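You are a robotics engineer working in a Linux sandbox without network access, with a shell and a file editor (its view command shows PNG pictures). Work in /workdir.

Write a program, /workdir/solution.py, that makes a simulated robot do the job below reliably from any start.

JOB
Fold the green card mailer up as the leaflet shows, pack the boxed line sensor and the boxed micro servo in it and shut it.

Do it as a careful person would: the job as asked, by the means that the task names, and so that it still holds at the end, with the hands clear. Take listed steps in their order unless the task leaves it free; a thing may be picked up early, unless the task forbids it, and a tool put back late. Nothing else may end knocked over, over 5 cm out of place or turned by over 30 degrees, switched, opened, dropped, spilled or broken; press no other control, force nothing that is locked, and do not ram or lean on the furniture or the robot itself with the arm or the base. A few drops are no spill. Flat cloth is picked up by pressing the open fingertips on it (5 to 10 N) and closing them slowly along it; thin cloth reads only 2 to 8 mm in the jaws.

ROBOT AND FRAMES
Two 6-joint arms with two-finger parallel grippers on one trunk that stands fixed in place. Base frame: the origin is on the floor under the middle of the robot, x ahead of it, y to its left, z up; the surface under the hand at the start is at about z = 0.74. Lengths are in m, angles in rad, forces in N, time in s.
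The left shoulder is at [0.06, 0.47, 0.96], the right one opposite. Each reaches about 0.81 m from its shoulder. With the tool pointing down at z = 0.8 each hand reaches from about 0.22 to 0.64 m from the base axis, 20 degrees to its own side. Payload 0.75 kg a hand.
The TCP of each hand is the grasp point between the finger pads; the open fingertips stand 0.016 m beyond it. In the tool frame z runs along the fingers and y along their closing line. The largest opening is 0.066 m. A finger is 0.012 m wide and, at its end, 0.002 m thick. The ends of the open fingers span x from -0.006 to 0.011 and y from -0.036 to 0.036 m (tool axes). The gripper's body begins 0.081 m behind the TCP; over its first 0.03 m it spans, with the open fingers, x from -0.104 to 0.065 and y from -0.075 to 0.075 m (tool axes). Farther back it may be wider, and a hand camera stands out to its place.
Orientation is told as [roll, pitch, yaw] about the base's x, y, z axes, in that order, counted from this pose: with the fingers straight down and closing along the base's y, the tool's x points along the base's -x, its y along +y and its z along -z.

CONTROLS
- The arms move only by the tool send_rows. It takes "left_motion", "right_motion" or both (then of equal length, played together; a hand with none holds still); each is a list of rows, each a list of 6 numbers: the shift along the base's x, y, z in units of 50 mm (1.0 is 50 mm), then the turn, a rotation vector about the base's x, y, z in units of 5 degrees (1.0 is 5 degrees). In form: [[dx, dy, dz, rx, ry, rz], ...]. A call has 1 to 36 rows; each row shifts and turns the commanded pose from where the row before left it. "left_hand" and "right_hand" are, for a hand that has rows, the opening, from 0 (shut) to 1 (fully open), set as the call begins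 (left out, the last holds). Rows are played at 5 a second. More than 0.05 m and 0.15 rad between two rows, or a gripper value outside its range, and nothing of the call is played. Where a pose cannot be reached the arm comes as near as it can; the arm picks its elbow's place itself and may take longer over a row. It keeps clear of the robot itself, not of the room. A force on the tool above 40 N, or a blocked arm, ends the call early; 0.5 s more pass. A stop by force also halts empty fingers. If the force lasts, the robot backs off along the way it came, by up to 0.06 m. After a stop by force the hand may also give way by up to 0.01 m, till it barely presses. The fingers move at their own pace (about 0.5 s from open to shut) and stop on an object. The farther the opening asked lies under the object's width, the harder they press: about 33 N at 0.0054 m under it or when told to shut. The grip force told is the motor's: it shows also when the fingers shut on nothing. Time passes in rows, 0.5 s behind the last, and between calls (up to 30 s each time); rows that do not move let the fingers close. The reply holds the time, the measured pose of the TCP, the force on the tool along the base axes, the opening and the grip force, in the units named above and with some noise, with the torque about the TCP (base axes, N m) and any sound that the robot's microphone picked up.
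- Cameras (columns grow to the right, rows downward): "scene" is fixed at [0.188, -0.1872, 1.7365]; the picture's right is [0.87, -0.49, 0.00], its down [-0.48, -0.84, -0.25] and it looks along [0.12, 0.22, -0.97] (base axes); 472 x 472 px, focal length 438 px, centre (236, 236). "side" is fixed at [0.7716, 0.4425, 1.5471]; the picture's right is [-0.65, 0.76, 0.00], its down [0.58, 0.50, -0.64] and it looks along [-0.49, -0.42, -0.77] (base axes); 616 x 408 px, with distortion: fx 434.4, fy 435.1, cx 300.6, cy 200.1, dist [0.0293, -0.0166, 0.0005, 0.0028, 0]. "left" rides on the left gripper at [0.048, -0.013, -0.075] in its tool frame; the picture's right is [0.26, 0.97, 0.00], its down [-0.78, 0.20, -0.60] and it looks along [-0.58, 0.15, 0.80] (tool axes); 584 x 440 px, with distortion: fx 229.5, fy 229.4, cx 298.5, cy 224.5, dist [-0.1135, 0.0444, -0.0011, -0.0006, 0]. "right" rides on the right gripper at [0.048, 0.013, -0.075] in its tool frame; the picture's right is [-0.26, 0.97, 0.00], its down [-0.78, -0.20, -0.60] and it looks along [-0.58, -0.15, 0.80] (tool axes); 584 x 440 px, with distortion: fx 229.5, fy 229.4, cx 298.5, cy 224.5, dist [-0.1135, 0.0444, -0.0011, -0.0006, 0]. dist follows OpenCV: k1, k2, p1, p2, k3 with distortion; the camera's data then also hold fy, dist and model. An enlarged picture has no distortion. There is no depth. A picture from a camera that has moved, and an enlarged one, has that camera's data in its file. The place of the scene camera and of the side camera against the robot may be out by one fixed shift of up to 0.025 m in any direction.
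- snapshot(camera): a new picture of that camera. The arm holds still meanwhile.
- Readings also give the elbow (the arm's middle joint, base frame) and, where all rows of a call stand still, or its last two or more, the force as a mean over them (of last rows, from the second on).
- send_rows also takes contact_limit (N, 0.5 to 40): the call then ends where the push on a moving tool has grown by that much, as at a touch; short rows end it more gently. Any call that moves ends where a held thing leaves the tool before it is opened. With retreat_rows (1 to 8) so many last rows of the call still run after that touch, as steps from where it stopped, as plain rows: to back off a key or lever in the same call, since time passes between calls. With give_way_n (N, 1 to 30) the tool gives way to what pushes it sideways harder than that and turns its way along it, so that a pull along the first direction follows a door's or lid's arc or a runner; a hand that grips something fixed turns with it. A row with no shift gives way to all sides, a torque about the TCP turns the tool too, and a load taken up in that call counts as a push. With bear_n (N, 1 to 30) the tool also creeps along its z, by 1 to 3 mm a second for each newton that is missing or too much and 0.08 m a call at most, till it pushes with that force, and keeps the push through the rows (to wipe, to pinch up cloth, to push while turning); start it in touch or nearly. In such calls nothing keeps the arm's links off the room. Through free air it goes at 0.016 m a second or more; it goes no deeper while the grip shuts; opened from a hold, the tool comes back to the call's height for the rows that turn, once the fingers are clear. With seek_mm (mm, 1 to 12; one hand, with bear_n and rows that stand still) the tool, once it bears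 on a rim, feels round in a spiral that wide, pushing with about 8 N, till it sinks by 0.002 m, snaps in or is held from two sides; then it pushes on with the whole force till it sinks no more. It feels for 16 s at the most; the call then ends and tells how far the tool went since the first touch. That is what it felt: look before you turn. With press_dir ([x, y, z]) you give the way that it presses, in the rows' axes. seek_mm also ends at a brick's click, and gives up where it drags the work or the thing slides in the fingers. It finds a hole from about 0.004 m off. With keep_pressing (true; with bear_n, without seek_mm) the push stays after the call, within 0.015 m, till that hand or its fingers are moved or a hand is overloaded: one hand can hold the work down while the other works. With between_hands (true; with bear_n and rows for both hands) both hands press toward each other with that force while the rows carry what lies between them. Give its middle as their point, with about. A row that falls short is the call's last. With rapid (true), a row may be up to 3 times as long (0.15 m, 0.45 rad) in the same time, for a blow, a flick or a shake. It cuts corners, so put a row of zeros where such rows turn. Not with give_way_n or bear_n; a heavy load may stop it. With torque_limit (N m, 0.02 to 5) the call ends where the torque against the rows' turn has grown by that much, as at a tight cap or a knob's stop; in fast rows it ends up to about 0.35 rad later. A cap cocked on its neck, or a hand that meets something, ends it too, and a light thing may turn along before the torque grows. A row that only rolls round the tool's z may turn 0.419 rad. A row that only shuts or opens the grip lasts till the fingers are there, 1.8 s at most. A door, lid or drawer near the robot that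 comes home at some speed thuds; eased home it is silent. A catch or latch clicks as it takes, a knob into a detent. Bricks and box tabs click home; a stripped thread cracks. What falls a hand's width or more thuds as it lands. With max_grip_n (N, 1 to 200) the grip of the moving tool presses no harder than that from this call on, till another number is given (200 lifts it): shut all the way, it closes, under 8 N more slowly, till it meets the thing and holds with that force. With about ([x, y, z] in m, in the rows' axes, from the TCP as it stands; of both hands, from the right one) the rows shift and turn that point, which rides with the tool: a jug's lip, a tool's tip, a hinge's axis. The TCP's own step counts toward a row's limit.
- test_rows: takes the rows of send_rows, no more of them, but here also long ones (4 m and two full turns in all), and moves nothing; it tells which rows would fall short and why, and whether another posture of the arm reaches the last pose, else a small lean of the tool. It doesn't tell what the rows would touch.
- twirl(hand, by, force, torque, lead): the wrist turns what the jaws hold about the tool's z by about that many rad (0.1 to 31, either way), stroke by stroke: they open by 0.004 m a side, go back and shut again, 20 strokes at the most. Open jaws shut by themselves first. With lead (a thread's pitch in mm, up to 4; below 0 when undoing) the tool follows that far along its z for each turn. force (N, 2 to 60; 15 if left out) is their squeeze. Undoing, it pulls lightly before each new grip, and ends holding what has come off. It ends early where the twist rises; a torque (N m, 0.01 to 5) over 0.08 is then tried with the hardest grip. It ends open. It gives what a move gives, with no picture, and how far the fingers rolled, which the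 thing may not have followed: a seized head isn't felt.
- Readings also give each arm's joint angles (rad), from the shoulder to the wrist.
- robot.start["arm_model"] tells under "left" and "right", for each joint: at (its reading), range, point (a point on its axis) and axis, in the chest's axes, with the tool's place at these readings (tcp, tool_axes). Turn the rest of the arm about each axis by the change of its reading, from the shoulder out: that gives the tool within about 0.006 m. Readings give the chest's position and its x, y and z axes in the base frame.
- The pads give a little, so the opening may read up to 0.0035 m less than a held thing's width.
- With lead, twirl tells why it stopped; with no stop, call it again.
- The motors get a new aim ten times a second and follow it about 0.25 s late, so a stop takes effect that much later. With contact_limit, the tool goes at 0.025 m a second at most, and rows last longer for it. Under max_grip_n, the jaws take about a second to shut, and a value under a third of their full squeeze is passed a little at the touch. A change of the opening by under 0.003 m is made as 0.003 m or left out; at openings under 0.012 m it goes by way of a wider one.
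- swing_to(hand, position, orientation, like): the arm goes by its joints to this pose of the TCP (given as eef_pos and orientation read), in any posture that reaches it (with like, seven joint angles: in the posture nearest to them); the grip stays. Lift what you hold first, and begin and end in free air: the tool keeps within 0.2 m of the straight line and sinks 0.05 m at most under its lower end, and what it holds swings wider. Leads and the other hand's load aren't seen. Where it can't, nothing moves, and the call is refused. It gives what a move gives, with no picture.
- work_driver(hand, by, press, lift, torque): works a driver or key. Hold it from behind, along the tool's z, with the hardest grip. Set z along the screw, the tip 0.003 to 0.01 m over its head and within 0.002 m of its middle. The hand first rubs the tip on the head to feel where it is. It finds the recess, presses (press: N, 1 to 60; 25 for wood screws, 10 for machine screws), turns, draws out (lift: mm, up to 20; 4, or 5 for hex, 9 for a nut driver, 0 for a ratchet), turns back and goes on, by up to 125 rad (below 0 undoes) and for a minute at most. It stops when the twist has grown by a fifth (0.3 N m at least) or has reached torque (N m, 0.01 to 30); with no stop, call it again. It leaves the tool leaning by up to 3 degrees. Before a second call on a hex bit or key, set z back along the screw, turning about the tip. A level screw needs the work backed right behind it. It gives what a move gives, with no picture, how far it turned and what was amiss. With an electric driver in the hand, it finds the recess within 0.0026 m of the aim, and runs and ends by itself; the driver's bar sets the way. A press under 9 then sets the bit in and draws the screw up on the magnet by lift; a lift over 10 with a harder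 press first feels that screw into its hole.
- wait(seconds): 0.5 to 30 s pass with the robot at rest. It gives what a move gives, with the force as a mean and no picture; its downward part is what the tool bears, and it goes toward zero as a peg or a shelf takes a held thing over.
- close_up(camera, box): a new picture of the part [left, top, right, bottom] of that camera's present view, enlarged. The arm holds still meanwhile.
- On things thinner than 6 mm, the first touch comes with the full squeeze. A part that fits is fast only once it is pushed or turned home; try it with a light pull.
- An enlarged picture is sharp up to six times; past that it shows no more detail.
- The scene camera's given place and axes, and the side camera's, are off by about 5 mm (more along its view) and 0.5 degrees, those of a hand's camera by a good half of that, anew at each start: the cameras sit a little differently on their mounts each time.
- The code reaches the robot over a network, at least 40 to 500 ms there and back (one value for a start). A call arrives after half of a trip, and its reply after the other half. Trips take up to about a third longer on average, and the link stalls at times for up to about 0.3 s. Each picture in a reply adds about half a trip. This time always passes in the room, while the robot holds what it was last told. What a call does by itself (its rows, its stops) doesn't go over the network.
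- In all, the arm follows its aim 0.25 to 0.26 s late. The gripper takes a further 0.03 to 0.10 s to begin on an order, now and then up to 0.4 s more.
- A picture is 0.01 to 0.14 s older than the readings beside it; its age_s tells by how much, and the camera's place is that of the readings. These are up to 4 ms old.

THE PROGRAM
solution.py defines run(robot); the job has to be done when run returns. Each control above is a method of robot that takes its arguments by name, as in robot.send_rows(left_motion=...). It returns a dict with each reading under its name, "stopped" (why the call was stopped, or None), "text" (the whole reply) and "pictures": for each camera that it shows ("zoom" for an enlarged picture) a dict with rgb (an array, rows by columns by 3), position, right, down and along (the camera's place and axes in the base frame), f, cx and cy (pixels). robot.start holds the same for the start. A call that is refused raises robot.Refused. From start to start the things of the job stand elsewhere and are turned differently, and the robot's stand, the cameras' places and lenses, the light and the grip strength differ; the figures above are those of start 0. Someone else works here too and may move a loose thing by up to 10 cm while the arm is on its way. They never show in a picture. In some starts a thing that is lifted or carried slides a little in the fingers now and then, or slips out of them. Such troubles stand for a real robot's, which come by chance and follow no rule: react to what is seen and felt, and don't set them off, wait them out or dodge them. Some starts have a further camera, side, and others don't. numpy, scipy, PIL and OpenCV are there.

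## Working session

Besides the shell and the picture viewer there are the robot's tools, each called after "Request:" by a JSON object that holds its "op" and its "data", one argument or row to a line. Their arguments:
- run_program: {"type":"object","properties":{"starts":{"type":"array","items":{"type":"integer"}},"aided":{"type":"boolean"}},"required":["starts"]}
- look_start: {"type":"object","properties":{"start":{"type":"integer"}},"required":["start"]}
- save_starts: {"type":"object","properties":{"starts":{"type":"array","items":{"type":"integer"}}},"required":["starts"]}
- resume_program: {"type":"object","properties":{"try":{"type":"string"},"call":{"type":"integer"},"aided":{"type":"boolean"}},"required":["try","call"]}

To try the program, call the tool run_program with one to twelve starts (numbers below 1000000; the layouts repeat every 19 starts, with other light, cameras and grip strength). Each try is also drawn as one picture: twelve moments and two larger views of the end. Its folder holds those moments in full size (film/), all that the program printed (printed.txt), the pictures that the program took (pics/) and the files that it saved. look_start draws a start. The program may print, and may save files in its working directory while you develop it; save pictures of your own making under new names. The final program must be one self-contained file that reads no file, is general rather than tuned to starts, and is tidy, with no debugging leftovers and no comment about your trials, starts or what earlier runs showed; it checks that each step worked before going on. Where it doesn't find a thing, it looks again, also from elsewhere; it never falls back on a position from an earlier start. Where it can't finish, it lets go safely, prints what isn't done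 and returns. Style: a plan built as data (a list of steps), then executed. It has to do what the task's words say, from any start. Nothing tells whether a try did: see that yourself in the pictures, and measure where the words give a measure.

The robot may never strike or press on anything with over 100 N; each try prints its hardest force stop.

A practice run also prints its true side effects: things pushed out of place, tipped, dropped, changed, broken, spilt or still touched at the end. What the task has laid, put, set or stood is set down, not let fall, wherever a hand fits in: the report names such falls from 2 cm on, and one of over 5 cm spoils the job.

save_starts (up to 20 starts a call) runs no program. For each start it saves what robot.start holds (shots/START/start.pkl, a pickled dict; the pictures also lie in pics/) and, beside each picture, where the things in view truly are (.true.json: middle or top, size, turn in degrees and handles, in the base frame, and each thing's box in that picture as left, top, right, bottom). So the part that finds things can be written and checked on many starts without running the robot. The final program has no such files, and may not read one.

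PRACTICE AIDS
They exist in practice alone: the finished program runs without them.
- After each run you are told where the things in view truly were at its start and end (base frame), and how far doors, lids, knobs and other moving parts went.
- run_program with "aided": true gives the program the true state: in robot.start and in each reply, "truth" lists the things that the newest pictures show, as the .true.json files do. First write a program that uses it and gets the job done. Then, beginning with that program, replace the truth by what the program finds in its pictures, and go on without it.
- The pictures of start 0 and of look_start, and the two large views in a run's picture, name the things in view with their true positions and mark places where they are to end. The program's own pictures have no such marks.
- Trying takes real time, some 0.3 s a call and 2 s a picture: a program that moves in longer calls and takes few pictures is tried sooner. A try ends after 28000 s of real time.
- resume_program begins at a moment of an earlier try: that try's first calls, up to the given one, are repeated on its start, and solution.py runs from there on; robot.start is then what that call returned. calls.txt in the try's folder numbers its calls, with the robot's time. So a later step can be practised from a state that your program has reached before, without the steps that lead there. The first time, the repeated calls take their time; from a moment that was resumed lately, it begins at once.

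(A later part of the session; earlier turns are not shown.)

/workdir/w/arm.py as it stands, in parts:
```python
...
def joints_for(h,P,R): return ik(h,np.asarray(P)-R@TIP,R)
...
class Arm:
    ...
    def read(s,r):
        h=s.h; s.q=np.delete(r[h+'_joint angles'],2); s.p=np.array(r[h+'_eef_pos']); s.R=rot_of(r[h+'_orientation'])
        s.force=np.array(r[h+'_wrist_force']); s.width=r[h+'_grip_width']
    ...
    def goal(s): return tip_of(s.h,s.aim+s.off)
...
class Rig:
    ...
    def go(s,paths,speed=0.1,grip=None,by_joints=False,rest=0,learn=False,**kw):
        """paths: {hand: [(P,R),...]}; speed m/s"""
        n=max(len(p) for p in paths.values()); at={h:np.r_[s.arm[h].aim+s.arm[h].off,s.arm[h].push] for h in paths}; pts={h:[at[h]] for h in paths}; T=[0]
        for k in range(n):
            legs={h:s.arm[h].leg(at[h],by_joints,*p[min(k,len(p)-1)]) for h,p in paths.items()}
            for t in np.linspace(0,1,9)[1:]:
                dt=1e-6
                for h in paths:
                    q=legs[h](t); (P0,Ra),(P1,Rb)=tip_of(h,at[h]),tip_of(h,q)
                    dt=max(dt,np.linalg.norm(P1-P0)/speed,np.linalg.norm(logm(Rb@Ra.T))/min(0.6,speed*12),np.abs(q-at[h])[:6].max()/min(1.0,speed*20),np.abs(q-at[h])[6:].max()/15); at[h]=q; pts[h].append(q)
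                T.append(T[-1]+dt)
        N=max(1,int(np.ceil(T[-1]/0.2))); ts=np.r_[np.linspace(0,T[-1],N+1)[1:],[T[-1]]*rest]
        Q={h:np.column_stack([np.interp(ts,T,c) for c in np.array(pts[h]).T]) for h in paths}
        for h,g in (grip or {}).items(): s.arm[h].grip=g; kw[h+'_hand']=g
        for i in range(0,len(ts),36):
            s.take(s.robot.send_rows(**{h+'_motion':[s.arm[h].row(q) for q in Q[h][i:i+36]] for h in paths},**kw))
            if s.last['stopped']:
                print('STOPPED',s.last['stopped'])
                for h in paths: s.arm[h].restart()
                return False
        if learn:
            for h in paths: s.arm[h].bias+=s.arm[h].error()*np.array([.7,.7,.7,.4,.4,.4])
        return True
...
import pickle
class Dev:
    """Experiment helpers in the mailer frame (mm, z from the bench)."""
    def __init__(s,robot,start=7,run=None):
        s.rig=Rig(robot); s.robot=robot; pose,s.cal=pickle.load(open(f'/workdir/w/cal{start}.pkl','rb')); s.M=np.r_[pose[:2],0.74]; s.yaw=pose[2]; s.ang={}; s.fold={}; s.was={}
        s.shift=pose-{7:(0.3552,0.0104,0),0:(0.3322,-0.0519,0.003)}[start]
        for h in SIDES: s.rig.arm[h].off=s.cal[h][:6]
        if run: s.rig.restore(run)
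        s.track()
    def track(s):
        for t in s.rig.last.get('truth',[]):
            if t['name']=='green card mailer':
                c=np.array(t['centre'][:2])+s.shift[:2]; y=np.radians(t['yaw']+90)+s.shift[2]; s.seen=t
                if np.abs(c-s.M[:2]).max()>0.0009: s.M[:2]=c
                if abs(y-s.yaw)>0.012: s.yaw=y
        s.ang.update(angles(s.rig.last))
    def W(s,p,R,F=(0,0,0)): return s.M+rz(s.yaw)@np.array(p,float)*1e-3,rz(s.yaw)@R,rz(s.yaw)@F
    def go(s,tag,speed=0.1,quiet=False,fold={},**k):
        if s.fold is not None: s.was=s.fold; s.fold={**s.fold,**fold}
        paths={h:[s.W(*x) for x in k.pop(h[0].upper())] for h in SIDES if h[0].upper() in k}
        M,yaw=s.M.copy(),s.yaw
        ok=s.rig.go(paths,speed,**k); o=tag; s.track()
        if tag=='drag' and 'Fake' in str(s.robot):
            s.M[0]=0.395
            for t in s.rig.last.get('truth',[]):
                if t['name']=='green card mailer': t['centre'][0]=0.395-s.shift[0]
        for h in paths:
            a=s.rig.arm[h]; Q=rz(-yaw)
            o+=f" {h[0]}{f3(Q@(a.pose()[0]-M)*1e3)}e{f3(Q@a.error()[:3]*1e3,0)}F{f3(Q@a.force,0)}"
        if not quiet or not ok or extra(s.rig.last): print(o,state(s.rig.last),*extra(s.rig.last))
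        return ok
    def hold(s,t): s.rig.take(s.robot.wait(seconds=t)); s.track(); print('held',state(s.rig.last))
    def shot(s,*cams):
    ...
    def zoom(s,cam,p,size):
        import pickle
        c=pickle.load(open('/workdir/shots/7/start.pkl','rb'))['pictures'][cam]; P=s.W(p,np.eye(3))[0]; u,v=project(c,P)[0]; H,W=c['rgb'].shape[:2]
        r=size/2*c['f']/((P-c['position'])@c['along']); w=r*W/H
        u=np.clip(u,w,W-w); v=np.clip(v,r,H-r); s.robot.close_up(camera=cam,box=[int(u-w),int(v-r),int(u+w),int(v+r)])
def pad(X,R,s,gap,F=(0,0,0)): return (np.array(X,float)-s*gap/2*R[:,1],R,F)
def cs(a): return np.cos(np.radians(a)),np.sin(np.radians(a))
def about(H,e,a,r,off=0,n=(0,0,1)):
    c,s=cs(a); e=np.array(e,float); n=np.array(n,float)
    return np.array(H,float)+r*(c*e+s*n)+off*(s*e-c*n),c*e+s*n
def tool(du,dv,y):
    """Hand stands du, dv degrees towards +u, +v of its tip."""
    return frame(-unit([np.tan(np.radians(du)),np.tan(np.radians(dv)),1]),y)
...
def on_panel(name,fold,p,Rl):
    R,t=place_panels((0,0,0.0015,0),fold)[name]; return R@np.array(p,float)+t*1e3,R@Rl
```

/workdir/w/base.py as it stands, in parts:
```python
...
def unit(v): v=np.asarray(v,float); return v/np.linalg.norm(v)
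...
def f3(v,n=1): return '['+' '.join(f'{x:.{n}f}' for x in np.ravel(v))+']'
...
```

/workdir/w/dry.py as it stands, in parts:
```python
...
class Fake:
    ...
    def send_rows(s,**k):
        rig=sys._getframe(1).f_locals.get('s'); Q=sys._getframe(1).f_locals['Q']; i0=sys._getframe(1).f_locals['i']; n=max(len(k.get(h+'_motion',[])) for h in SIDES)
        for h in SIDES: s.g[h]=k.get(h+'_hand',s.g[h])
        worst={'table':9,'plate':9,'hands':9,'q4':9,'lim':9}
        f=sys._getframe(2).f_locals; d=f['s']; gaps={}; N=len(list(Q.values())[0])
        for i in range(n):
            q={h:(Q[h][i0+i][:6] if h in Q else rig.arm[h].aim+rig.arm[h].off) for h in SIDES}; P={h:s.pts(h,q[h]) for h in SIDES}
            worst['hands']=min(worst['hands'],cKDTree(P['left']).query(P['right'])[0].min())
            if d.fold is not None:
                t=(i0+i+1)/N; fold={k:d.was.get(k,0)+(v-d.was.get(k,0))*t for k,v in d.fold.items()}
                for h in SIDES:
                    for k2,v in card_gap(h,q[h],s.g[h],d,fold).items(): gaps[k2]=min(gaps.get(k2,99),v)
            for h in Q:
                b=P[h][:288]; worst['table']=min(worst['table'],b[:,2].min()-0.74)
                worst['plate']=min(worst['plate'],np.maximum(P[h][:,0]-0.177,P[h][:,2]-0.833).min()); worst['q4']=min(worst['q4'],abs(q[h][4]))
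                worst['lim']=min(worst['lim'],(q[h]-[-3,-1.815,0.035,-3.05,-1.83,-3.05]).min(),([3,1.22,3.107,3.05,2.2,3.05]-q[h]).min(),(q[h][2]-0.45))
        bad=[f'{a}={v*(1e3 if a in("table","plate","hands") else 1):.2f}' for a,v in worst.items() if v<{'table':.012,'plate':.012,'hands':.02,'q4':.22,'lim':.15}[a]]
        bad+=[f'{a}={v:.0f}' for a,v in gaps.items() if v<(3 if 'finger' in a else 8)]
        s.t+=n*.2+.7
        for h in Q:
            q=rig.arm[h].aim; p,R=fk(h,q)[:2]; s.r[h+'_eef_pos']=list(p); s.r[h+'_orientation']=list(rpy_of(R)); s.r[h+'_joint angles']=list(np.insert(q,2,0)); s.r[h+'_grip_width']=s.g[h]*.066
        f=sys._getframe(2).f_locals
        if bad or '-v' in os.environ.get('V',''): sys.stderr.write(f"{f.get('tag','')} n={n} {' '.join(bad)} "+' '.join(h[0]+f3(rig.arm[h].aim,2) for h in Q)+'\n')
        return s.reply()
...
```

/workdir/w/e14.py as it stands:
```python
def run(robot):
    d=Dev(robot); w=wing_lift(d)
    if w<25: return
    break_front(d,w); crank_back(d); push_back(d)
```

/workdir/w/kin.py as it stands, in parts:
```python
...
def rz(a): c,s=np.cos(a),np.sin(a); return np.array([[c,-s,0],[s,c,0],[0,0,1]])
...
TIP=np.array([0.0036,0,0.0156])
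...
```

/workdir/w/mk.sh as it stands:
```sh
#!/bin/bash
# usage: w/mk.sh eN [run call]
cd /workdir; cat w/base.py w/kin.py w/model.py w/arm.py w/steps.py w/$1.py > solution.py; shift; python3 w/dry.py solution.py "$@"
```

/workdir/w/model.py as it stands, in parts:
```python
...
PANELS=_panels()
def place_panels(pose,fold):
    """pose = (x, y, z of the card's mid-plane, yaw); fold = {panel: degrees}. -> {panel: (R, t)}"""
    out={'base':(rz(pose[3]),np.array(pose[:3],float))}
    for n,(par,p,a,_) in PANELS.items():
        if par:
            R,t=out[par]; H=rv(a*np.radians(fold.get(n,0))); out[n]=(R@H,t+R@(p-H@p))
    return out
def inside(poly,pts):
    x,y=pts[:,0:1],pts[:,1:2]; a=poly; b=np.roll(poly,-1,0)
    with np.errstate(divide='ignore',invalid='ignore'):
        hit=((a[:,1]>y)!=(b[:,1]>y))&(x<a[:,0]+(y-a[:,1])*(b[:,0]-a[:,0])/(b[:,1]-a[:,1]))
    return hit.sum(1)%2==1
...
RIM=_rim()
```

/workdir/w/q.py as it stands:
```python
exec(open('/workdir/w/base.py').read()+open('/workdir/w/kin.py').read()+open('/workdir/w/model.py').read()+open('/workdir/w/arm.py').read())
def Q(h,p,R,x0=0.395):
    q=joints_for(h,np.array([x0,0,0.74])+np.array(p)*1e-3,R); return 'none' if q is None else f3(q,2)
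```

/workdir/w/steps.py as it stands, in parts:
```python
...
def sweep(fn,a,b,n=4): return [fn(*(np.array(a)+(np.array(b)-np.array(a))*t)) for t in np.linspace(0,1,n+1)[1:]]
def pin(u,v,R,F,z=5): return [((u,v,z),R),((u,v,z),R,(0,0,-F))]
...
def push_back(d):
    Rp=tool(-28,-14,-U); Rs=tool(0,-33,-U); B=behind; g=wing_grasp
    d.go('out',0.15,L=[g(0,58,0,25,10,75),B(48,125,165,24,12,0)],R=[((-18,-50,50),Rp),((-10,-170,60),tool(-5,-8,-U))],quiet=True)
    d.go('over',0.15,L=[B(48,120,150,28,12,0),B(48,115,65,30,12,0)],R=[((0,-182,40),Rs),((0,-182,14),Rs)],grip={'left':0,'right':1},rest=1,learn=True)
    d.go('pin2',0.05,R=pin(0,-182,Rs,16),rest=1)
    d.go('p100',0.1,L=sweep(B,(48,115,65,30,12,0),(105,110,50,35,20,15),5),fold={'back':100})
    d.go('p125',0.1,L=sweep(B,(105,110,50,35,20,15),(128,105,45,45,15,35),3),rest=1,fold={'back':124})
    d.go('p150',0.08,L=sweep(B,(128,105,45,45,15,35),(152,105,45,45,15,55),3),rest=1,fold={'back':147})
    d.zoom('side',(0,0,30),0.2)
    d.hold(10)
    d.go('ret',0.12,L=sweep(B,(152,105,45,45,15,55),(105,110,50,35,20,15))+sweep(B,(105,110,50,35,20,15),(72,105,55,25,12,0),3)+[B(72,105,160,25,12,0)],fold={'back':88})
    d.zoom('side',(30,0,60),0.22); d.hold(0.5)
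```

```bash
cd /workdir; sed -i 's/48,120,150,28,12,0/49,112,150,28,10,0/; s/48,115,65,30,12,0/49,105,65,30,8,0/g' w/steps.py; python3 - <<'E'
s=open('w/arm.py').read()
s=s.replace("if s.last['stopped']:\n                print('STOPPED'","if s.last['stopped'] or 'out of reach' in s.last['text']:\n                print('STOPPED'")
s=s.replace("        return ok\n","        if not ok: raise Halt\n        return ok\n").replace("class Dev:","class Halt(Exception): pass\nclass Dev:")
open('w/arm.py','w').write(s)
E
cat > w/tail.py <<'E'
def run(robot):
    try: main(robot)
    except Halt: print('HALT')
E
sed -i 's/def run(robot)/def main(robot)/' w/e14.py; sed -i 's# w/$1.py > # w/$1.py w/tail.py > #' w/mk.sh; w/mk.sh e14
```

```text
sim time 82out n=8 lim=0.14 l[0.22 1.08 1.16 1.22 1.62 1.76] r[0.84 0.39 1.92 -0.00 0.68 -0.77]
over n=10 lim=0.10 l[0.42 1.12 1.03 1.21 1.44 1.90] r[0.58 0.50 2.10 1.14 0.53 -2.06]
p100 n=6 lfinger-lid=-5 lfinger-Lwing=-4 l[0.58 0.68 1.61 1.11 1.08 1.30]
p125 n=4 lfinger-lid=-6 lfinger-Lwing=-6 l[0.70 0.56 1.79 1.05 0.80 1.37]
p150 n=4 lfinger-lid=-5 lfinger-Lwing=-5 l[0.77 0.57 1.92 1.22 0.66 1.15]
```

Request:
{"op": "run_program", "data": {
  "starts": [7],
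  "aided": true
}}

```text
start 7: the program ran to its end; ended at 88 s after 34 calls; force stops 0; side effects: post box right inner is still touched; picture: runs/024_start7/film.png
truly, at the start (base frame, m): green card mailer middle [0.355, 0.01, 0.741], turned -90.0 degrees; boxed line sensor middle [0.456, -0.285, 0.748], turned -122.0 degrees; green card mailer inside top [0.359, 0.01, 0.743], turned -90.0 degrees; boxed micro servo middle [0.414, 0.328, 0.748], turned -103.0 degrees; green card mailer left outer wall middle [0.355, 0.133, 0.741], turned to -0.0 degrees (shut 90.0, open 0.0); green card mailer left wall top middle [0.355, 0.166, 0.741], turned to 0.0 degrees (shut 90.0, open 0.0); green card mailer left front ear middle [0.273, 0.124, 0.741], turned to -0.0 degrees (shut 90.0, open 0.0); green card mailer left inner wall middle [0.355, 0.199, 0.741], turned to 0.0 degrees (shut 90.0, open 0.0); green card mailer left back ear middle [0.437, 0.124, 0.741], turned to 0.0 degrees (shut 90.0, open 0.0); green card mailer right wall top middle [0.355, -0.145, 0.741], turned to 0.0 degrees (shut 90.0, open 0.0); green card mailer right outer wall middle [0.355, -0.113, 0.741], turned to -0.0 degrees (shut 90.0, open 0.0); green card mailer right inner wall middle [0.355, -0.178, 0.741], turned to 0.0 degrees (shut 90.0, open 0.0); green card mailer right front ear middle [0.273, -0.103, 0.741], turned to -0.0 degrees (shut 90.0, open 0.0); green card mailer front wall middle [0.272, 0.01, 0.741], turned to 0.0 degrees (shut 90.0, open 0.0); green card mailer right back ear middle [0.438, -0.103, 0.741], turned to 0.0 degrees (shut 90.0, open 0.0); green card mailer back wall middle [0.439, 0.01, 0.741], turned to -0.0 degrees (shut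 90.0, open 0.0)
truly, at the end (base frame, m): green card mailer middle [0.326, 0.004, 0.742], turned -85.0 degrees; boxed line sensor middle [0.456, -0.285, 0.748], turned -122.0 degrees; green card mailer inside top [0.33, 0.005, 0.743], turned -85.0 degrees; boxed micro servo middle [0.414, 0.328, 0.748], turned -103.0 degrees; green card mailer right inner wall middle [0.344, -0.183, 0.741], turned to 0.4 degrees (shut 90.0, open 0.0); green card mailer right wall top middle [0.341, -0.151, 0.741], turned to -0.3 degrees (shut 90.0, open 0.0); green card mailer right outer wall middle [0.338, -0.118, 0.742], turned to -0.0 degrees (shut 90.0, open 0.0); green card mailer left lid wing middle [0.366, 0.109, 0.853], turned to 28.3 degrees (shut 90.0, open 0.0); green card mailer right back ear middle [0.393, -0.104, 0.769], turned to -0.5 degrees (shut 90.0, open 0.0); green card mailer left back ear middle [0.372, 0.123, 0.769], turned to -0.5 degrees (shut 90.0, open 0.0); green card mailer right front ear middle [0.258, -0.116, 0.754], turned to 0.4 degrees (shut 90.0, open 0.0); green card mailer right lid wing middle [0.395, -0.093, 0.853], turned to 0.3 degrees (shut 90.0, open 0.0); green card mailer left inner wall middle [0.309, 0.192, 0.742], turned to -0.0 degrees (shut 90.0, open 0.0); green card mailer left wall top middle [0.312, 0.16, 0.742], turned to -0.0 degrees (shut 90.0, open 0.0); green card mailer left outer wall middle [0.315, 0.127, 0.742], turned to 0.1 degrees (shut 90.0, open 0.0); green card mailer lid middle [0.386, 0.01, 0.853], turned to 5.9 degrees (shut 90.0, open 0.0)
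truly, parts that move: green card mailer left outer wall turns from 90 (shut) to 0 (open) degrees: -0 at the start, -0.2 to 2.3 on the way, 0.1 at the end; green card mailer left wall top turns from 90 (shut) to 0 (open) degrees: 0 at the start, 0 to 0 on the way, -0 at the end; green card mailer left front ear turns from 90 (shut) to 0 (open) degrees: -0 at the start, -0 to 0.1 on the way, 0.1 at the end; green card mailer left inner wall turns from 90 (shut) to 0 (open) degrees: 0 at the start, 0 to 0 on the way, -0 at the end; green card mailer left back ear turns from 90 (shut) to 0 (open) degrees: 0 at the start, -13.3 to 0.1 on the way, -0.5 at the end; green card mailer right wall top turns from 90 (shut) to 0 (open) degrees: 0 at the start, -0.4 to 0 on the way, -0.3 at the end; green card mailer right outer wall turns from 90 (shut) to 0 (open) degrees: -0 at the start, -0 to 2.7 on the way, -0 at the end; green card mailer right inner wall turns from 90 (shut) to 0 (open) degrees: 0 at the start, 0 to 0.4 on the way, 0.4 at the end
arc l[174.3 38.0 59.7]e[-1 -3 7]F[-5 5 5] r[175.0 -48.8 5.2]e[1 -4 0]F[4 4 21] M[356 11 742]-91/0 Llidwing=102
in l[178.9 102.0 21.2]e[-1 0 0]F[-4 3 2] r[-75.7 3.1 6.2]e[0 3 1]F[2 3 20] M[355 10 741]-91/0 Llidwing=52
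0.0017
f25 l[138.7 106.3 131.9]e[1 -1 -0]F[3 -4 -4] M[350 10 765]-91/25 Llidwing=26 Louter=2 Router=2 back=8 front=25 lid=4
f68 l[7.3 114.5 217.6]e[10 6 -11]F[7 -1 -12] M[326 17 786]-86/55 Llidwing=15 Louter=1 Router=2 back=28 front=55 lid=-2
f30 l[144.1 112.3 149.1]e[13 5 7]F[3 0 3] M[339 21 768]-84/30 Llidwing=26 Louter=2 Router=3 back=14 front=30 lid=-4
f0 l[175.0 103.8 32.7]e[-2 -2 -0]F[-4 1 2] r[-18.1 -39.7 15.0]e[-0 0 1]F[0 -1 2] M[336 18 743]-84/2 Llidwing=31 back=9 front=26
b55 l[123.4 106.8 107.3]e[4 -2 -2]F[4 -4 -7] M[336 18 742]-84/0 Llidwing=19 back=50 front=26 lid=4
b105 l[26.0 108.6 124.1]e[3 -1 0]F[4 0 -4] M[335 19 741]-83/0 Llidwing=12 back=97 front=26 lid=5
held M[335 19 741]-83/0 Llidwing=11 back=97 front=26 lid=5
ret l[110.9 105.2 115.4]e[0 -2 1]F[-2 1 3] M[335 18 741]-83/0 Llidwing=26 back=57 front=26 lid=1
over l[124.1 64.0 80.7]e[-1 -1 2]F[-3 3 2] r[-0.3 -180.8 14.9]e[-0 1 1]F[-1 -0 1] M[329 8 741]-85/0 Llidwing=28 back=49 lid=1
pin2 r[1.2 -181.8 6.0]e[1 0 1]F[1 4 10] M[329 5 742]-85/0 Llidwing=28 back=49 lid=1
p100 l[35.5 50.4 107.9]e[7 0 -1]F[4 -2 -3] M[327 4 743]-85/1 Llidwing=28 Router=1 back=100 lid=3
p125 l[-2.1 44.8 89.6]e[6 -0 4]F[3 -3 -2] M[327 4 742]-85/0 Llidwing=28 back=123 lid=4
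p150 l[-25.5 43.5 59.1]e[12 -1 6]F[4 -1 6] M[327 4 742]-85/0 Lbackear=-4 Llidwing=28 Rbackear=-4 back=139 front=26 lid=18
held M[327 4 742]-85/0 Lbackear=-13 Llidwing=28 Rbackear=-13 back=142 front=26 lid=16
ret l[92.7 159.8 97.7]e[3 -0 -3]F[2 -2 -3] M[326 4 742]-85/0 Llidwing=28 lid=6
held M[326 4 742]-85/0 Llidwing=28 lid=6
```

```bash
cd /workdir
cat >> w/steps.py <<'E'
def front_pad(a,r,v,du,dv,gap=45):
    P,e=about((-54,v,1.5),-U,a,r,1.5); R=tool(du,dv,-U); return pad(P,R,1,gap)
def push_front(d,a0=26):
    Rs=tool(0,-33,-U); v=-45; F=front_pad; R0_=tool(-6,12,-U)
    x=np.array([-54-59.4*cs(a0)[0]-8,v,12])
    d.go('to',0.2,L=[((0,160,130),tool(0,20,-U)),(pad(x,R0_,1,45)[0]+[0,30,75],R0_)],R=[((0,-182,5),Rs,(0,0,-24))],grip={'left':45/66.6},by_joints=True)
    d.go('down',0.1,L=[pad(x+[0,0,40],R0_,1,45),pad(x,R0_,1,45)],rest=1)
    d.zoom('side',(-60,0,30),0.16)
    d.go('f90',0.05,L=[pad(x+[9,0,0],R0_,1,45),pad((-95,v,26),R0_,1,45),pad((-78,v,42),R0_,1,45),F(90,50,v,-10,12)],fold={'front':90},rest=1)
    d.go('f145',0.05,L=sweep(F,(90,50,v,-10,12),(150,50,v,-18,12)),fold={'front':142},rest=1)
    d.hold(10)
    d.go('ret',0.1,L=sweep(F,(150,50,v,-18,12),(80,52,v,-10,12))+[F(84,90,v,-10,12)],fold={'front':85},rest=1)
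    d.hold(0.5)
E
cat > w/e15.py <<'E'
def main(robot):
    d=Dev(robot,run='024_start7'); d.fold={'front':26,'back':84,'lid':5,'Lwing':28}
    push_front(d)
E
V=-v w/mk.sh e15 024_start7 34
```

```text
sim time 111from 88.0
to n=15 lim=0.08 l[1.28 0.54 1.55 -0.15 0.79 3.04] r[0.57 0.52 2.12 1.14 0.56 -2.16]
down n=6 plate=1.43 lim=0.06 l[1.30 0.76 1.42 -0.16 0.69 3.06]
f90 n=9 plate=4.15 lim=0.08 l[1.21 0.73 1.35 -0.21 0.79 3.01]
f145 n=7 lim=-0.00 l[1.18 0.79 1.32 -0.41 0.72 3.12]
ret n=6 lim=0.05 l[1.23 0.66 1.33 -0.21 0.87 3.01]
```

```bash
cd /workdir; python3 - <<'E'
s=open('w/steps.py').read()
i=s.index('def front_pad')
t=s[i:].replace("tool(du,dv,-U); return pad(P,R,1,gap)","tool(du,dv,U); return pad(P,R,-1,gap)").replace("gap=45","gap=50").replace("v=-45; F=front_pad; R0_=tool(-6,12,-U)","v=-25; F=front_pad; R0_=tool(0,12,U)").replace("R0_,1,45","R0_,-1,50").replace("tool(0,20,-U)","tool(0,20,U)").replace("45/66.6","50/66.6").replace(",-10,12",",-8,16").replace(",-18,12",",-20,18")
open('w/steps.py','w').write(s[:i]+t)
E
V=-v w/mk.sh e15 024_start7 34
```

```text
sim time 114from 88.0
to n=33  l[1.22 0.53 1.58 0.00 0.80 -0.26] r[0.57 0.52 2.12 1.14 0.56 -2.16]
down n=6 plate=6.51 l[1.24 0.75 1.46 0.01 0.70 -0.26]
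f90 n=9 plate=8.28 l[1.17 0.66 1.48 -0.13 0.66 -0.22]
f145 n=6  l[1.16 0.70 1.52 -0.48 0.52 0.08]
ret n=6  l[1.19 0.58 1.47 -0.13 0.75 -0.20]
```

Request:
{"op": "resume_program", "data": {
  "try": "024_start7",
  "call": 34,
  "aided": true
}}

```text
start 7: the program ran to its end; ended at 97 s after 2 calls; force stops 0; side effects: post box right inner is still touched; picture: runs/025_start7/film.png
truly, at the start (base frame, m): green card mailer middle [0.355, 0.01, 0.741], turned -90.0 degrees; boxed line sensor middle [0.456, -0.285, 0.748], turned -122.0 degrees; green card mailer inside top [0.359, 0.01, 0.743], turned -90.0 degrees; boxed micro servo middle [0.414, 0.328, 0.748], turned -103.0 degrees; green card mailer left outer wall middle [0.355, 0.133, 0.741], turned to -0.0 degrees (shut 90.0, open 0.0); green card mailer left wall top middle [0.355, 0.166, 0.741], turned to 0.0 degrees (shut 90.0, open 0.0); green card mailer left front ear middle [0.273, 0.124, 0.741], turned to -0.0 degrees (shut 90.0, open 0.0); green card mailer left inner wall middle [0.355, 0.199, 0.741], turned to 0.0 degrees (shut 90.0, open 0.0); green card mailer left back ear middle [0.437, 0.124, 0.741], turned to 0.0 degrees (shut 90.0, open 0.0); green card mailer right wall top middle [0.355, -0.145, 0.741], turned to 0.0 degrees (shut 90.0, open 0.0); green card mailer right outer wall middle [0.355, -0.113, 0.741], turned to -0.0 degrees (shut 90.0, open 0.0); green card mailer right inner wall middle [0.355, -0.178, 0.741], turned to 0.0 degrees (shut 90.0, open 0.0); green card mailer right front ear middle [0.273, -0.103, 0.741], turned to -0.0 degrees (shut 90.0, open 0.0); green card mailer front wall middle [0.272, 0.01, 0.741], turned to 0.0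 degrees (shut 90.0, open 0.0); green card mailer right back ear middle [0.438, -0.103, 0.741], turned to 0.0 degrees (shut 90.0, open 0.0); green card mailer back wall middle [0.439, 0.01, 0.741], turned to -0.0 degrees (shut 90.0, open 0.0)
truly, at the end (base frame, m): green card mailer middle [0.326, 0.002, 0.742], turned -85.0 degrees; boxed line sensor middle [0.456, -0.285, 0.748], turned -122.0 degrees; green card mailer inside top [0.33, 0.002, 0.743], turned -85.0 degrees; boxed micro servo middle [0.414, 0.328, 0.748], turned -103.0 degrees; green card mailer right inner wall middle [0.343, -0.186, 0.741], turned to 0.4 degrees (shut 90.0, open 0.0); green card mailer right wall top middle [0.34, -0.153, 0.741], turned to -0.4 degrees (shut 90.0, open 0.0); green card mailer front wall middle [0.246, -0.006, 0.754], turned to 26.1 degrees (shut 90.0, open 0.0); green card mailer right outer wall middle [0.337, -0.121, 0.742], turned to -0.0 degrees (shut 90.0, open 0.0); green card mailer right back ear middle [0.393, -0.106, 0.769], turned to -0.5 degrees (shut 90.0, open 0.0); green card mailer right front ear middle [0.257, -0.119, 0.754], turned to 0.4 degrees (shut 90.0, open 0.0); green card mailer right lid wing middle [0.395, -0.096, 0.853], turned to 0.3 degrees (shut 90.0, open 0.0); green card mailer left front ear middle [0.236, 0.108, 0.754], turned to 0.0 degrees (shut 90.0, open 0.0); green card mailer back wall middle [0.382, 0.007, 0.771], turned to 84.1 degrees (shut 90.0, open 0.0); green card mailer lid middle [0.386, 0.007, 0.853], turned to 5.8 degrees (shut 90.0, open 0.0); green card mailer left outer wall middle [0.314, 0.124, 0.742], turned to 0.1 degrees (shut 90.0, open 0.0); green card mailer left lid wing middle [0.366, 0.107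, 0.853], turned to 28.3 degrees (shut 90.0, open 0.0)
truly, parts that move: green card mailer left outer wall turns from 90 (shut) to 0 (open) degrees: -0 at the start, -0.2 to 2.3 on the way, 0.1 at the end; green card mailer left wall top turns from 90 (shut) to 0 (open) degrees: 0 at the start, 0 to 0 on the way, -0 at the end; green card mailer left front ear turns from 90 (shut) to 0 (open) degrees: -0 at the start, -0 to 0.1 on the way, 0 at the end; green card mailer left inner wall turns from 90 (shut) to 0 (open) degrees: 0 at the start, 0 to 0 on the way, -0 at the end; green card mailer left back ear turns from 90 (shut) to 0 (open) degrees: 0 at the start, -13.3 to 0.1 on the way, -0.5 at the end; green card mailer right wall top turns from 90 (shut) to 0 (open) degrees: 0 at the start, -0.4 to 0 on the way, -0.4 at the end; green card mailer right outer wall turns from 90 (shut) to 0 (open) degrees: -0 at the start, -0 to 2.7 on the way, -0 at the end; green card mailer right inner wall turns from 90 (shut) to 0 (open) degrees: 0 at the start, 0 to 0.4 on the way, 0.4 at the end
to l[-94.2 2.0 88.5]e[-4 -3 2]F[-1 4 0] r[2.9 -181.7 5.8]e[3 0 1]F[2 6 14] M[326 2 742]-85/0 Llidwing=28 back=84 front=26 lid=6
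STOPPED None
down l[-90.3 -24.9 37.6]e[0 -0 1]F[-0 3 1] M[326 2 742]-85/0 Llidwing=28 back=84 front=26 lid=6 left hand out of reach, approached as far as the arm can: row 4 (row 4: the arm would meet the robot's body; short by 0.01 m and 0.0 rad)
HALT
```

```bash
cd /workdir
sed -i "s/'plate':.012,/'plate':.035,/" w/dry.py
python3 - <<'E'
s=open('w/arm.py').read()
a=s.index("        if tag=='drag' and"); b=s.index("        for h in paths:\n            a=s.rig.arm[h]; Q=rz(-yaw)")
s=s[:a]+"""        if tag=='drag' and 'Fake' in str(s.robot):
            s.M[:2]=s.goal[:2]; s.yaw=s.goal[2]
            for t in s.rig.last.get('truth',[]):
                if t['name']=='green card mailer': t['centre'][:2]=s.goal[:2]-s.shift[:2]; t['yaw']=np.degrees(s.goal[2]-s.shift[2])-90
"""+s[b:]
s=s.replace("        if np.abs(c-s.M","        if np.abs(c-s.M").replace("if t['name']=='green card mailer':\n                c=","if t['name']=='green card mailer' and t['tilt']<3:\n                c=")
open('w/arm.py','w').write(s)
s=open('w/steps.py').read()
s+='''def drag(d,goal,N=6):
    Rs=tool(0,-33,-U); Rl=tool(0,15,U); d.goal=np.array(goal,float)
    d.go('to',0.2,L=[((20,185,80),Rl)],R=[((0,-182,5),Rs,(0,0,-N))],grip={'left':50/66.6},by_joints=True,quiet=True)
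    d.go('to',0.1,L=[((0,182,14),Rl)],learn=True,rest=1,quiet=True)
    d.go('pin',0.05,L=pin(0,182,Rl,N),quiet=True)
    Q=rz(goal[2]-d.yaw); s=rz(-d.yaw)@np.r_[d.goal[:2]-d.M[:2],0]*1e3; F=0.4*N*unit(s)-N*Z
    d.go('drag',0.05,L=[(Q@(0,182,5)+s,Q@Rl,F)],R=[(Q@(0,-182,5)+s,Q@Rs,F)],rest=2)
    d.go('up',0.1,L=[((0,182,8),Rl),((0,170,80),Rl)],R=[((0,-182,8),Rs),((0,-182,14),Rs)],rest=1)
'''
s=s.replace("d.go('to',0.2,L=[((0,160,130),tool(0,20,U)),(pad(x,R0_,-1,50)[0]+[0,30,75],R0_)],R=[((0,-182,5),Rs,(0,0,-24))]","d.go('to',0.2,L=[((-30,120,100),tool(0,20,U)),(pad(x,R0_,-1,50)[0]+[0,30,75],R0_)],R=pin(0,-182,Rs,26)")
open('w/steps.py','w').write(s)
E
sed -i 's/    push_front(d)/    drag(d,(0.39,0,0)); push_front(d)/' w/e15.py; V=-v w/mk.sh e15 024_start7 34
```

```text
sim time 124from 88.0
to n=28  l[0.75 0.25 2.09 0.23 0.60 -0.93] r[0.57 0.52 2.12 1.14 0.56 -2.16]
to n=5  l[0.80 0.40 2.17 0.35 0.38 -1.03]
pin n=3  l[0.80 0.43 2.17 0.38 0.35 -1.06]
drag n=11 ld405-Lwing=0 l[0.65 0.56 1.88 0.31 0.55 -1.20] r[0.50 0.57 2.00 1.06 0.57 -2.03]
up n=7  l[0.68 0.41 1.82 0.22 0.74 -1.06] r[0.50 0.55 2.00 1.03 0.58 -2.00]
to n=11  l[1.09 0.60 1.44 0.05 0.88 -0.52] r[0.50 0.57 2.00 1.06 0.57 -2.03]
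down n=6  l[1.12 0.81 1.32 0.06 0.79 -0.50]
f90 n=9  l[1.05 0.75 1.30 -0.04 0.75 -0.49]
f145 n=6  l[1.04 0.80 1.33 -0.30 0.55 -0.28]
ret n=6  l[1.07 0.68 1.30 -0.04 0.82 -0.47]
```

```bash
cd /workdir; sed -i 's/Rl=tool(0,15,U); d.goal/Rl=tool(0,30,U); d.goal/; s/((20,185,80),Rl)/((0,200,80),Rl)/' w/steps.py; w/mk.sh e15 024_start7 34
```

```text
sim time 125from 88.0
drag n=11 ld405-Lwing=5 l[0.54 0.56 1.99 0.92 0.51 -1.86] r[0.50 0.57 2.00 1.06 0.57 -2.03]
```

Request:
{"op": "resume_program", "data": {
  "try": "024_start7",
  "call": 34,
  "aided": true
}}

```text
start 7: the program ran to its end; ended at 127 s after 13 calls; force stops 0; side effects: post box right inner is still touched; picture: runs/026_start7/film.png
truly, at the start (base frame, m): green card mailer middle [0.355, 0.01, 0.741], turned -90.0 degrees; boxed line sensor middle [0.456, -0.285, 0.748], turned -122.0 degrees; green card mailer inside top [0.359, 0.01, 0.743], turned -90.0 degrees; boxed micro servo middle [0.414, 0.328, 0.748], turned -103.0 degrees; green card mailer left outer wall middle [0.355, 0.133, 0.741], turned to -0.0 degrees (shut 90.0, open 0.0); green card mailer left wall top middle [0.355, 0.166, 0.741], turned to 0.0 degrees (shut 90.0, open 0.0); green card mailer left front ear middle [0.273, 0.124, 0.741], turned to -0.0 degrees (shut 90.0, open 0.0); green card mailer left inner wall middle [0.355, 0.199, 0.741], turned to 0.0 degrees (shut 90.0, open 0.0); green card mailer left back ear middle [0.437, 0.124, 0.741], turned to 0.0 degrees (shut 90.0, open 0.0); green card mailer right wall top middle [0.355, -0.145, 0.741], turned to 0.0 degrees (shut 90.0, open 0.0); green card mailer right outer wall middle [0.355, -0.113, 0.741], turned to -0.0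 degrees (shut 90.0, open 0.0); green card mailer right inner wall middle [0.355, -0.178, 0.741], turned to 0.0 degrees (shut 90.0, open 0.0); green card mailer right front ear middle [0.273, -0.103, 0.741], turned to -0.0 degrees (shut 90.0, open 0.0); green card mailer front wall middle [0.272, 0.01, 0.741], turned to 0.0 degrees (shut 90.0, open 0.0); green card mailer right back ear middle [0.438, -0.103, 0.741], turned to 0.0 degrees (shut 90.0, open 0.0); green card mailer back wall middle [0.439, 0.01, 0.741], turned to -0.0 degrees (shut 90.0, open 0.0)
truly, at the end (base frame, m): green card mailer middle [0.385, 0.0, 0.742], turned -90.0 degrees; boxed line sensor middle [0.456, -0.285, 0.748], turned -122.0 degrees; green card mailer inside top [0.389, 0.0, 0.743], turned -90.0 degrees; boxed micro servo middle [0.414, 0.328, 0.748], turned -103.0 degrees; green card mailer right inner wall middle [0.385, -0.188, 0.741], turned to 0.9 degrees (shut 90.0, open 0.0); green card mailer right wall top middle [0.385, -0.156, 0.741], turned to -0.8 degrees (shut 90.0, open 0.0); green card mailer right outer wall middle [0.385, -0.123, 0.742], turned to -0.1 degrees (shut 90.0, open 0.0); green card mailer front wall middle [0.327, 0.0, 0.771], turned to 82.8 degrees (shut 90.0, open 0.0); green card mailer right front ear middle [0.327, -0.114, 0.769], turned to -0.7 degrees (shut 90.0, open 0.0); green card mailer right back ear middle [0.444, -0.114, 0.769], turned to -0.5 degrees (shut 90.0, open 0.0); green card mailer lid middle [0.452, 0.0, 0.852], turned to 5.0 degrees (shut 90.0, open 0.0); green card mailer back wall middle [0.444, 0.0, 0.771], turned to 80.7 degrees (shut 90.0, open 0.0); green card mailer right lid wing middle [0.452, -0.103, 0.853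], turned to 0.3 degrees (shut 90.0, open 0.0); green card mailer tuck flap middle [0.458, 0.0, 0.93], turned to 0.2 degrees (shut 90.0, open 0.0); green card mailer left lid wing middle [0.442, 0.101, 0.853], turned to 28.4 degrees (shut 90.0, open 0.0); green card mailer left front ear middle [0.327, 0.114, 0.769], turned to -0.7 degrees (shut 90.0, open 0.0)
truly, parts that move: green card mailer left outer wall turns from 90 (shut) to 0 (open) degrees: -0 at the start, -0 to 0.1 on the way, 0 at the end; green card mailer left wall top turns from 90 (shut) to 0 (open) degrees: 0 at the start, -0.1 to 0 on the way, -0.1 at the end; green card mailer left front ear turns from 90 (shut) to 0 (open) degrees: -0 at the start, -6.8 to 0.1 on the way, -0.7 at the end; green card mailer left inner wall turns from 90 (shut) to 0 (open) degrees: 0 at the start, 0 to 0.1 on the way, 0.1 at the end; green card mailer left back ear turns from 90 (shut) to 0 (open) degrees: 0 at the start, -0.5 to 0 on the way, -0.5 at the end; green card mailer right wall top turns from 90 (shut) to 0 (open) degrees: 0 at the start, -0.8 to 0 on the way, -0.8 at the end; green card mailer right outer wall turns from 90 (shut) to 0 (open) degrees: -0 at the start, -0.1 to -0 on the way, -0.1 at the end; green card mailer right inner wall turns from 90 (shut) to 0 (open) degrees: 0 at the start, 0 to 0.9 on the way, 0.9 at the end
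drag l[87.2 174.7 5.8]e[5 1 1]F[-6 2 9] r[49.0 -187.5 6.1]e[1 1 1]F[-6 1 12] M[383 -1 742]-90/0 Llidwing=28
up l[1.8 170.2 80.1]e[2 0 0]F[0 0 -2] r[-1.4 -182.5 13.5]e[-1 -1 -0]F[3 1 -3] M[383 -1 742]-90/0 Llidwing=28
to l[-90.2 5.3 87.9]e[0 0 1]F[-3 5 1] r[-0.7 -181.6 5.7]e[-1 0 1]F[-2 -1 32] M[383 0 742]-90/0 Llidwing=28 back=81 front=26 lid=5
down l[-89.4 -22.2 14.2]e[1 3 2]F[-1 3 1] M[383 0 742]-90/0 back=81 front=26 lid=5
f90 l[-43.4 -29.5 52.5]e[-13 -5 -2]F[-0 -5 -1] M[385 0 742]-90/0 Llidwing=28 Rinner=1 Rtop=-1 back=81 front=74 lid=5
f145 l[4.9 -28.3 41.8]e[-7 -6 6]F[-4 1 7] M[385 0 741]-90/0 Lfrontear=-2 Llidwing=28 Rfrontear=-2 Rinner=1 Rtop=-1 back=81 front=138 lid=5
held M[385 0 741]-90/0 Lfrontear=-7 Llidwing=28 Rfrontear=-7 Rinner=1 Rtop=-1 back=81 front=140 lid=5
ret l[-40.4 -23.5 93.1]e[-0 1 -1]F[1 -1 -2] M[385 0 742]-90/0 Lfrontear=-1 Llidwing=28 Rfrontear=-1 Rinner=1 Rtop=-1 back=81 front=83 lid=5
held M[385 0 742]-90/0 Lfrontear=-1 Llidwing=28 Rfrontear=-1 Rinner=1 Rtop=-1 back=81 front=83 lid=5
```

```bash
cd /workdir
cat > w/plan.py <<'E'
exec(open('/workdir/w/q.py').read())
BOX={'rail':((-20,25),(-65,65),(-111,-81)),'body':((-28,28),(-25,25),(-260,-111)),'d405':((-104,-20),(-22,22),(-130,-81)),'pod':((25,65),(-28,28),(-100,-72))}
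CORN=np.array([(a,b,c) for B in BOX.values() for a in B[0] for b in B[1] for c in B[2]])
def _pp():
    out={}; g=np.array([(a,b,0) for a in np.arange(-.114,.28,.016) for b in np.arange(-.222,.222,.016)])
    for n,(_,_,_,poly) in PANELS.items(): out[n]=np.vstack([g[inside(poly,g)],RIM[1][RIM[0]==n][::2]])
    return out
PP=_pp()
def card(fold):
    put=place_panels((0,0,0.0015,0),fold); return {n:(PP[n]@put[n][0].T+put[n][1])*1e3 for n in PP}
def hand_pts(P,R,g=0):
    pts=[np.array([(a,b,c) for a in np.linspace(*B[0],4) for b in np.linspace(*B[1],6) for c in np.linspace(*B[2],3)]) for B in BOX.values()]
    pts+=[np.array([(x,s*(33.3*g+1.3+min(d*.34,38)),15.6-d) for d in(0,15,30,50,75) for s in(1,-1) for x in(-1.3-min(.38*d,24),8.45+min(.38*d,24))])]
    return P+(np.vstack(pts)-TIP*1e3)@R.T
def T(du,dv,ro): return tool(du,dv,(*cs(ro),0))
def gaps(Ps,Rs,pts,g):
    X=(np.einsum('pi,nij->npj',pts,Rs)-np.einsum('ni,nij->nj',Ps,Rs)[:,None]+TIP*1e3).astype(np.float32); body=np.full(len(Rs),99.)
    for b in BOX.values():
        b=np.array(b,np.float32); body=np.minimum(body,np.sqrt((np.maximum(0,np.maximum(b[:,0]-X,X-b[:,1]))**2).sum(2).min(1)))
    dd=15.6-X[...,2]; y=np.abs(X[...,1])-33.3*g
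    f=np.maximum(np.abs(X[...,0]-3.6)-4.9-np.minimum(.38*dd,24),np.maximum(.115*dd-y if g>0.02 else -99,y-1.3-np.minimum(.34*dd,38)))
    return body,np.where((dd>4)&(dd<100),f,99).min(1)
def plan(ways,h='left',x0=0.39,g=0,step=8,ros=range(0,360,30),span=56,jw=3,top=1,ok=lambda du,dv,ro:True,start=None):
    """ways: (tip or fn(R)->tip, fold, touched panels, other hand's points or None, extra cost fn(R))"""
    G=[(du,dv,ro) for du in np.arange(-span,span+1,step) for dv in np.arange(-span,span+1,step) for ro in ros if np.hypot(np.tan(np.radians(du)),np.tan(np.radians(dv)))<2.2 and ok(du,dv,ro)]
    Rs=np.array([T(*x) for x in G]); L=[]
    for tipf,fold,touch,other,ex in ways:
        Ps=np.array([tipf(R) if callable(tipf) else tipf for R in Rs],float); q=[joints_for(h,np.array([x0,0,.74])+P*1e-3,R) for P,R in zip(Ps,Rs)]
        q=np.array([x if x is not None else np.full(6,9.) for x in q]); W=Ps[:,None]+np.einsum('pj,nij->npi',CORN-TIP*1e3,Rs)
        clear=np.minimum(W[...,2].min(1)-3,np.maximum(W[...,0]+x0*1e3-177,W[...,2]-93).min(1)-25)
        good=(q[:,1]<1.15)&(q[:,2]>0.55)&(q[:,2]<2.6)&(np.abs(q[:,3])<2.6)&(q[:,4]>0.24)&(q[:,4]<2)&(np.abs(q[:,5])<2.85)&(clear>3)
        k=np.flatnonzero(good); C=card(fold); far=[p for n,p in C.items() if n not in touch and p[:,2].max()>6]
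        body,fing=gaps(Ps[k],Rs[k],np.vstack(far+[[[0,0,-500]]]),g); c=np.minimum(clear[k],np.minimum(body,fing+6)); ft=np.zeros(len(k))
        if touch:
            b2,ft=gaps(Ps[k],Rs[k],np.vstack([C[n] for n in touch]),g); c=np.minimum(c,b2)
        if other is not None:
            b3,f3_=gaps(Ps[k],Rs[k],other,g); c=np.minimum(c,np.minimum(b3,f3_)-10)
        cost=(np.maximum(0,22-c)/5)**2+(np.minimum(ft,0)/5)**2+(np.maximum(0,0.45-q[k,4])*6)**2+(np.array([ex(R) for R in Rs[k]]) if ex else 0)
        j=np.argsort(cost)[:500]; L.append((k[j],q[k[j]],cost[j],c[j],ft[j]))
    tot=L[0][2].copy(); back=[]
    if start is not None: tot+=np.abs(L[0][1]-start).max(1)
    for a,b in zip(L,L[1:]):
        ang=np.arccos(np.clip((np.einsum('aij,bij->ab',Rs[a[0]],Rs[b[0]])-1)/2,-1,1))
        D=tot[:,None]+jw*(0.3*((a[1][:,None]-b[1][None])**2).sum(2)+6*ang**2); back.append(D.argmin(0)); tot=D.min(0)+b[2]
    for j in np.argsort(tot)[:top]:
        js=[j]
        for bk in back[::-1]: js.insert(0,bk[js[0]])
        print(f'cost {tot[j]:.1f}:',' | '.join(f'{tuple(int(x) for x in G[l[0][i]])} c{l[3][i]:.0f} f{min(l[4][i],0):.0f} q{f3(l[1][i][3:],1)}' for l,i in zip(L,js)))
def ear_tip(name,fold,a,r,z,R):
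    g=-1 if name[1]=='f' else 1
    P,Q=on_panel(name,{**fold,name:a},(g*(54+z),89.9+r,0),np.eye(3)); n=-Q[:,2]
    return P+n*(1.5+4.85*abs(n@R[:,0])+1.3*abs(n@R[:,1]))
E
cat > w/p1.py <<'E'
exec(open('/workdir/w/plan.py').read())
import time; t=time.time()
F={'front':83,'back':81,'lid':5}
print('pin'); plan([((-4,-35,4),{**F,'Rfear':a,'Rbear':a},[],None,None) for a in(0,87)],h='right',top=3,jw=100)
other=hand_pts(np.array([-4,-35,4]),T(-8,-32,180))
for w in(28,0):
  for n in('Lfear','Lbear'):
    print(n,w); f={**F,'Lwing':w}
    if n=='Lbear': f['Lfear']=87
    plan([(lambda R,a=a:ear_tip(n,f,a,33,24,R),{**f,n:a},[n],other,None) for a in(0,35,70,105,145)],ok=lambda du,dv,ro:dv>=0)
print(time.time()-t)
E
python3 w/p1.py
```

```text
pin
cost 0.0: (-8, 0, 270) c22 f0 q[-0.1 1.0 -2.1] | (-8, 0, 270) c22 f0 q[-0.1 1.0 -2.1]
cost 0.1: (-8, -8, 270) c21 f0 q[-0.0 0.8 -2.2] | (-8, -8, 270) c21 f0 q[-0.0 0.8 -2.2]
cost 0.1: (-8, 8, 270) c21 f0 q[-0.2 1.2 -2.0] | (-8, 8, 270) c21 f0 q[-0.2 1.2 -2.0]
Lfear 28
cost 3.1: (-24, 48, 30) c25 f-2 q[2.5 0.6 -2.8] | (-16, 48, 30) c32 f0 q[2.2 0.6 -2.5] | (-8, 48, 30) c33 f0 q[1.8 0.6 -2.2] | (0, 48, 30) c23 f0 q[1.6 0.6 -2.0] | (16, 56, 30) c17 f0 q[1.6 0.9 -2.0]
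Lbear 28
cost 8.1: (-32, 48, 30) c17 f-3 q[2.3 0.5 -2.7] | (-32, 48, 30) c24 f-6 q[2.4 0.5 -2.7] | (-32, 48, 30) c21 f0 q[2.5 0.5 -2.8] | (-32, 48, 30) c17 f0 q[2.5 0.5 -2.8] | (-32, 48, 30) c12 f0 q[2.5 0.4 -2.7]
Lfear 0
cost 1.7: (24, 48, 0) c27 f-4 q[1.3 0.9 -2.2] | (16, 48, 0) c33 f-3 q[1.3 0.8 -2.2] | (8, 48, 0) c34 f0 q[1.4 0.7 -2.3] | (0, 48, 0) c28 f0 q[1.6 0.6 -2.3] | (8, 48, 0) c22 f0 q[1.5 0.7 -2.2]
Lbear 0
cost 2.5: (-32, 48, 30) c23 f-3 q[2.3 0.5 -2.7] | (-24, 48, 30) c24 f-4 q[2.0 0.5 -2.4] | (-24, 48, 30) c26 f0 q[2.1 0.5 -2.5] | (-24, 48, 30) c25 f0 q[2.1 0.5 -2.5] | (-32, 56, 30) c18 f0 q[2.4 0.6 -2.7]
10.189340353012085
```

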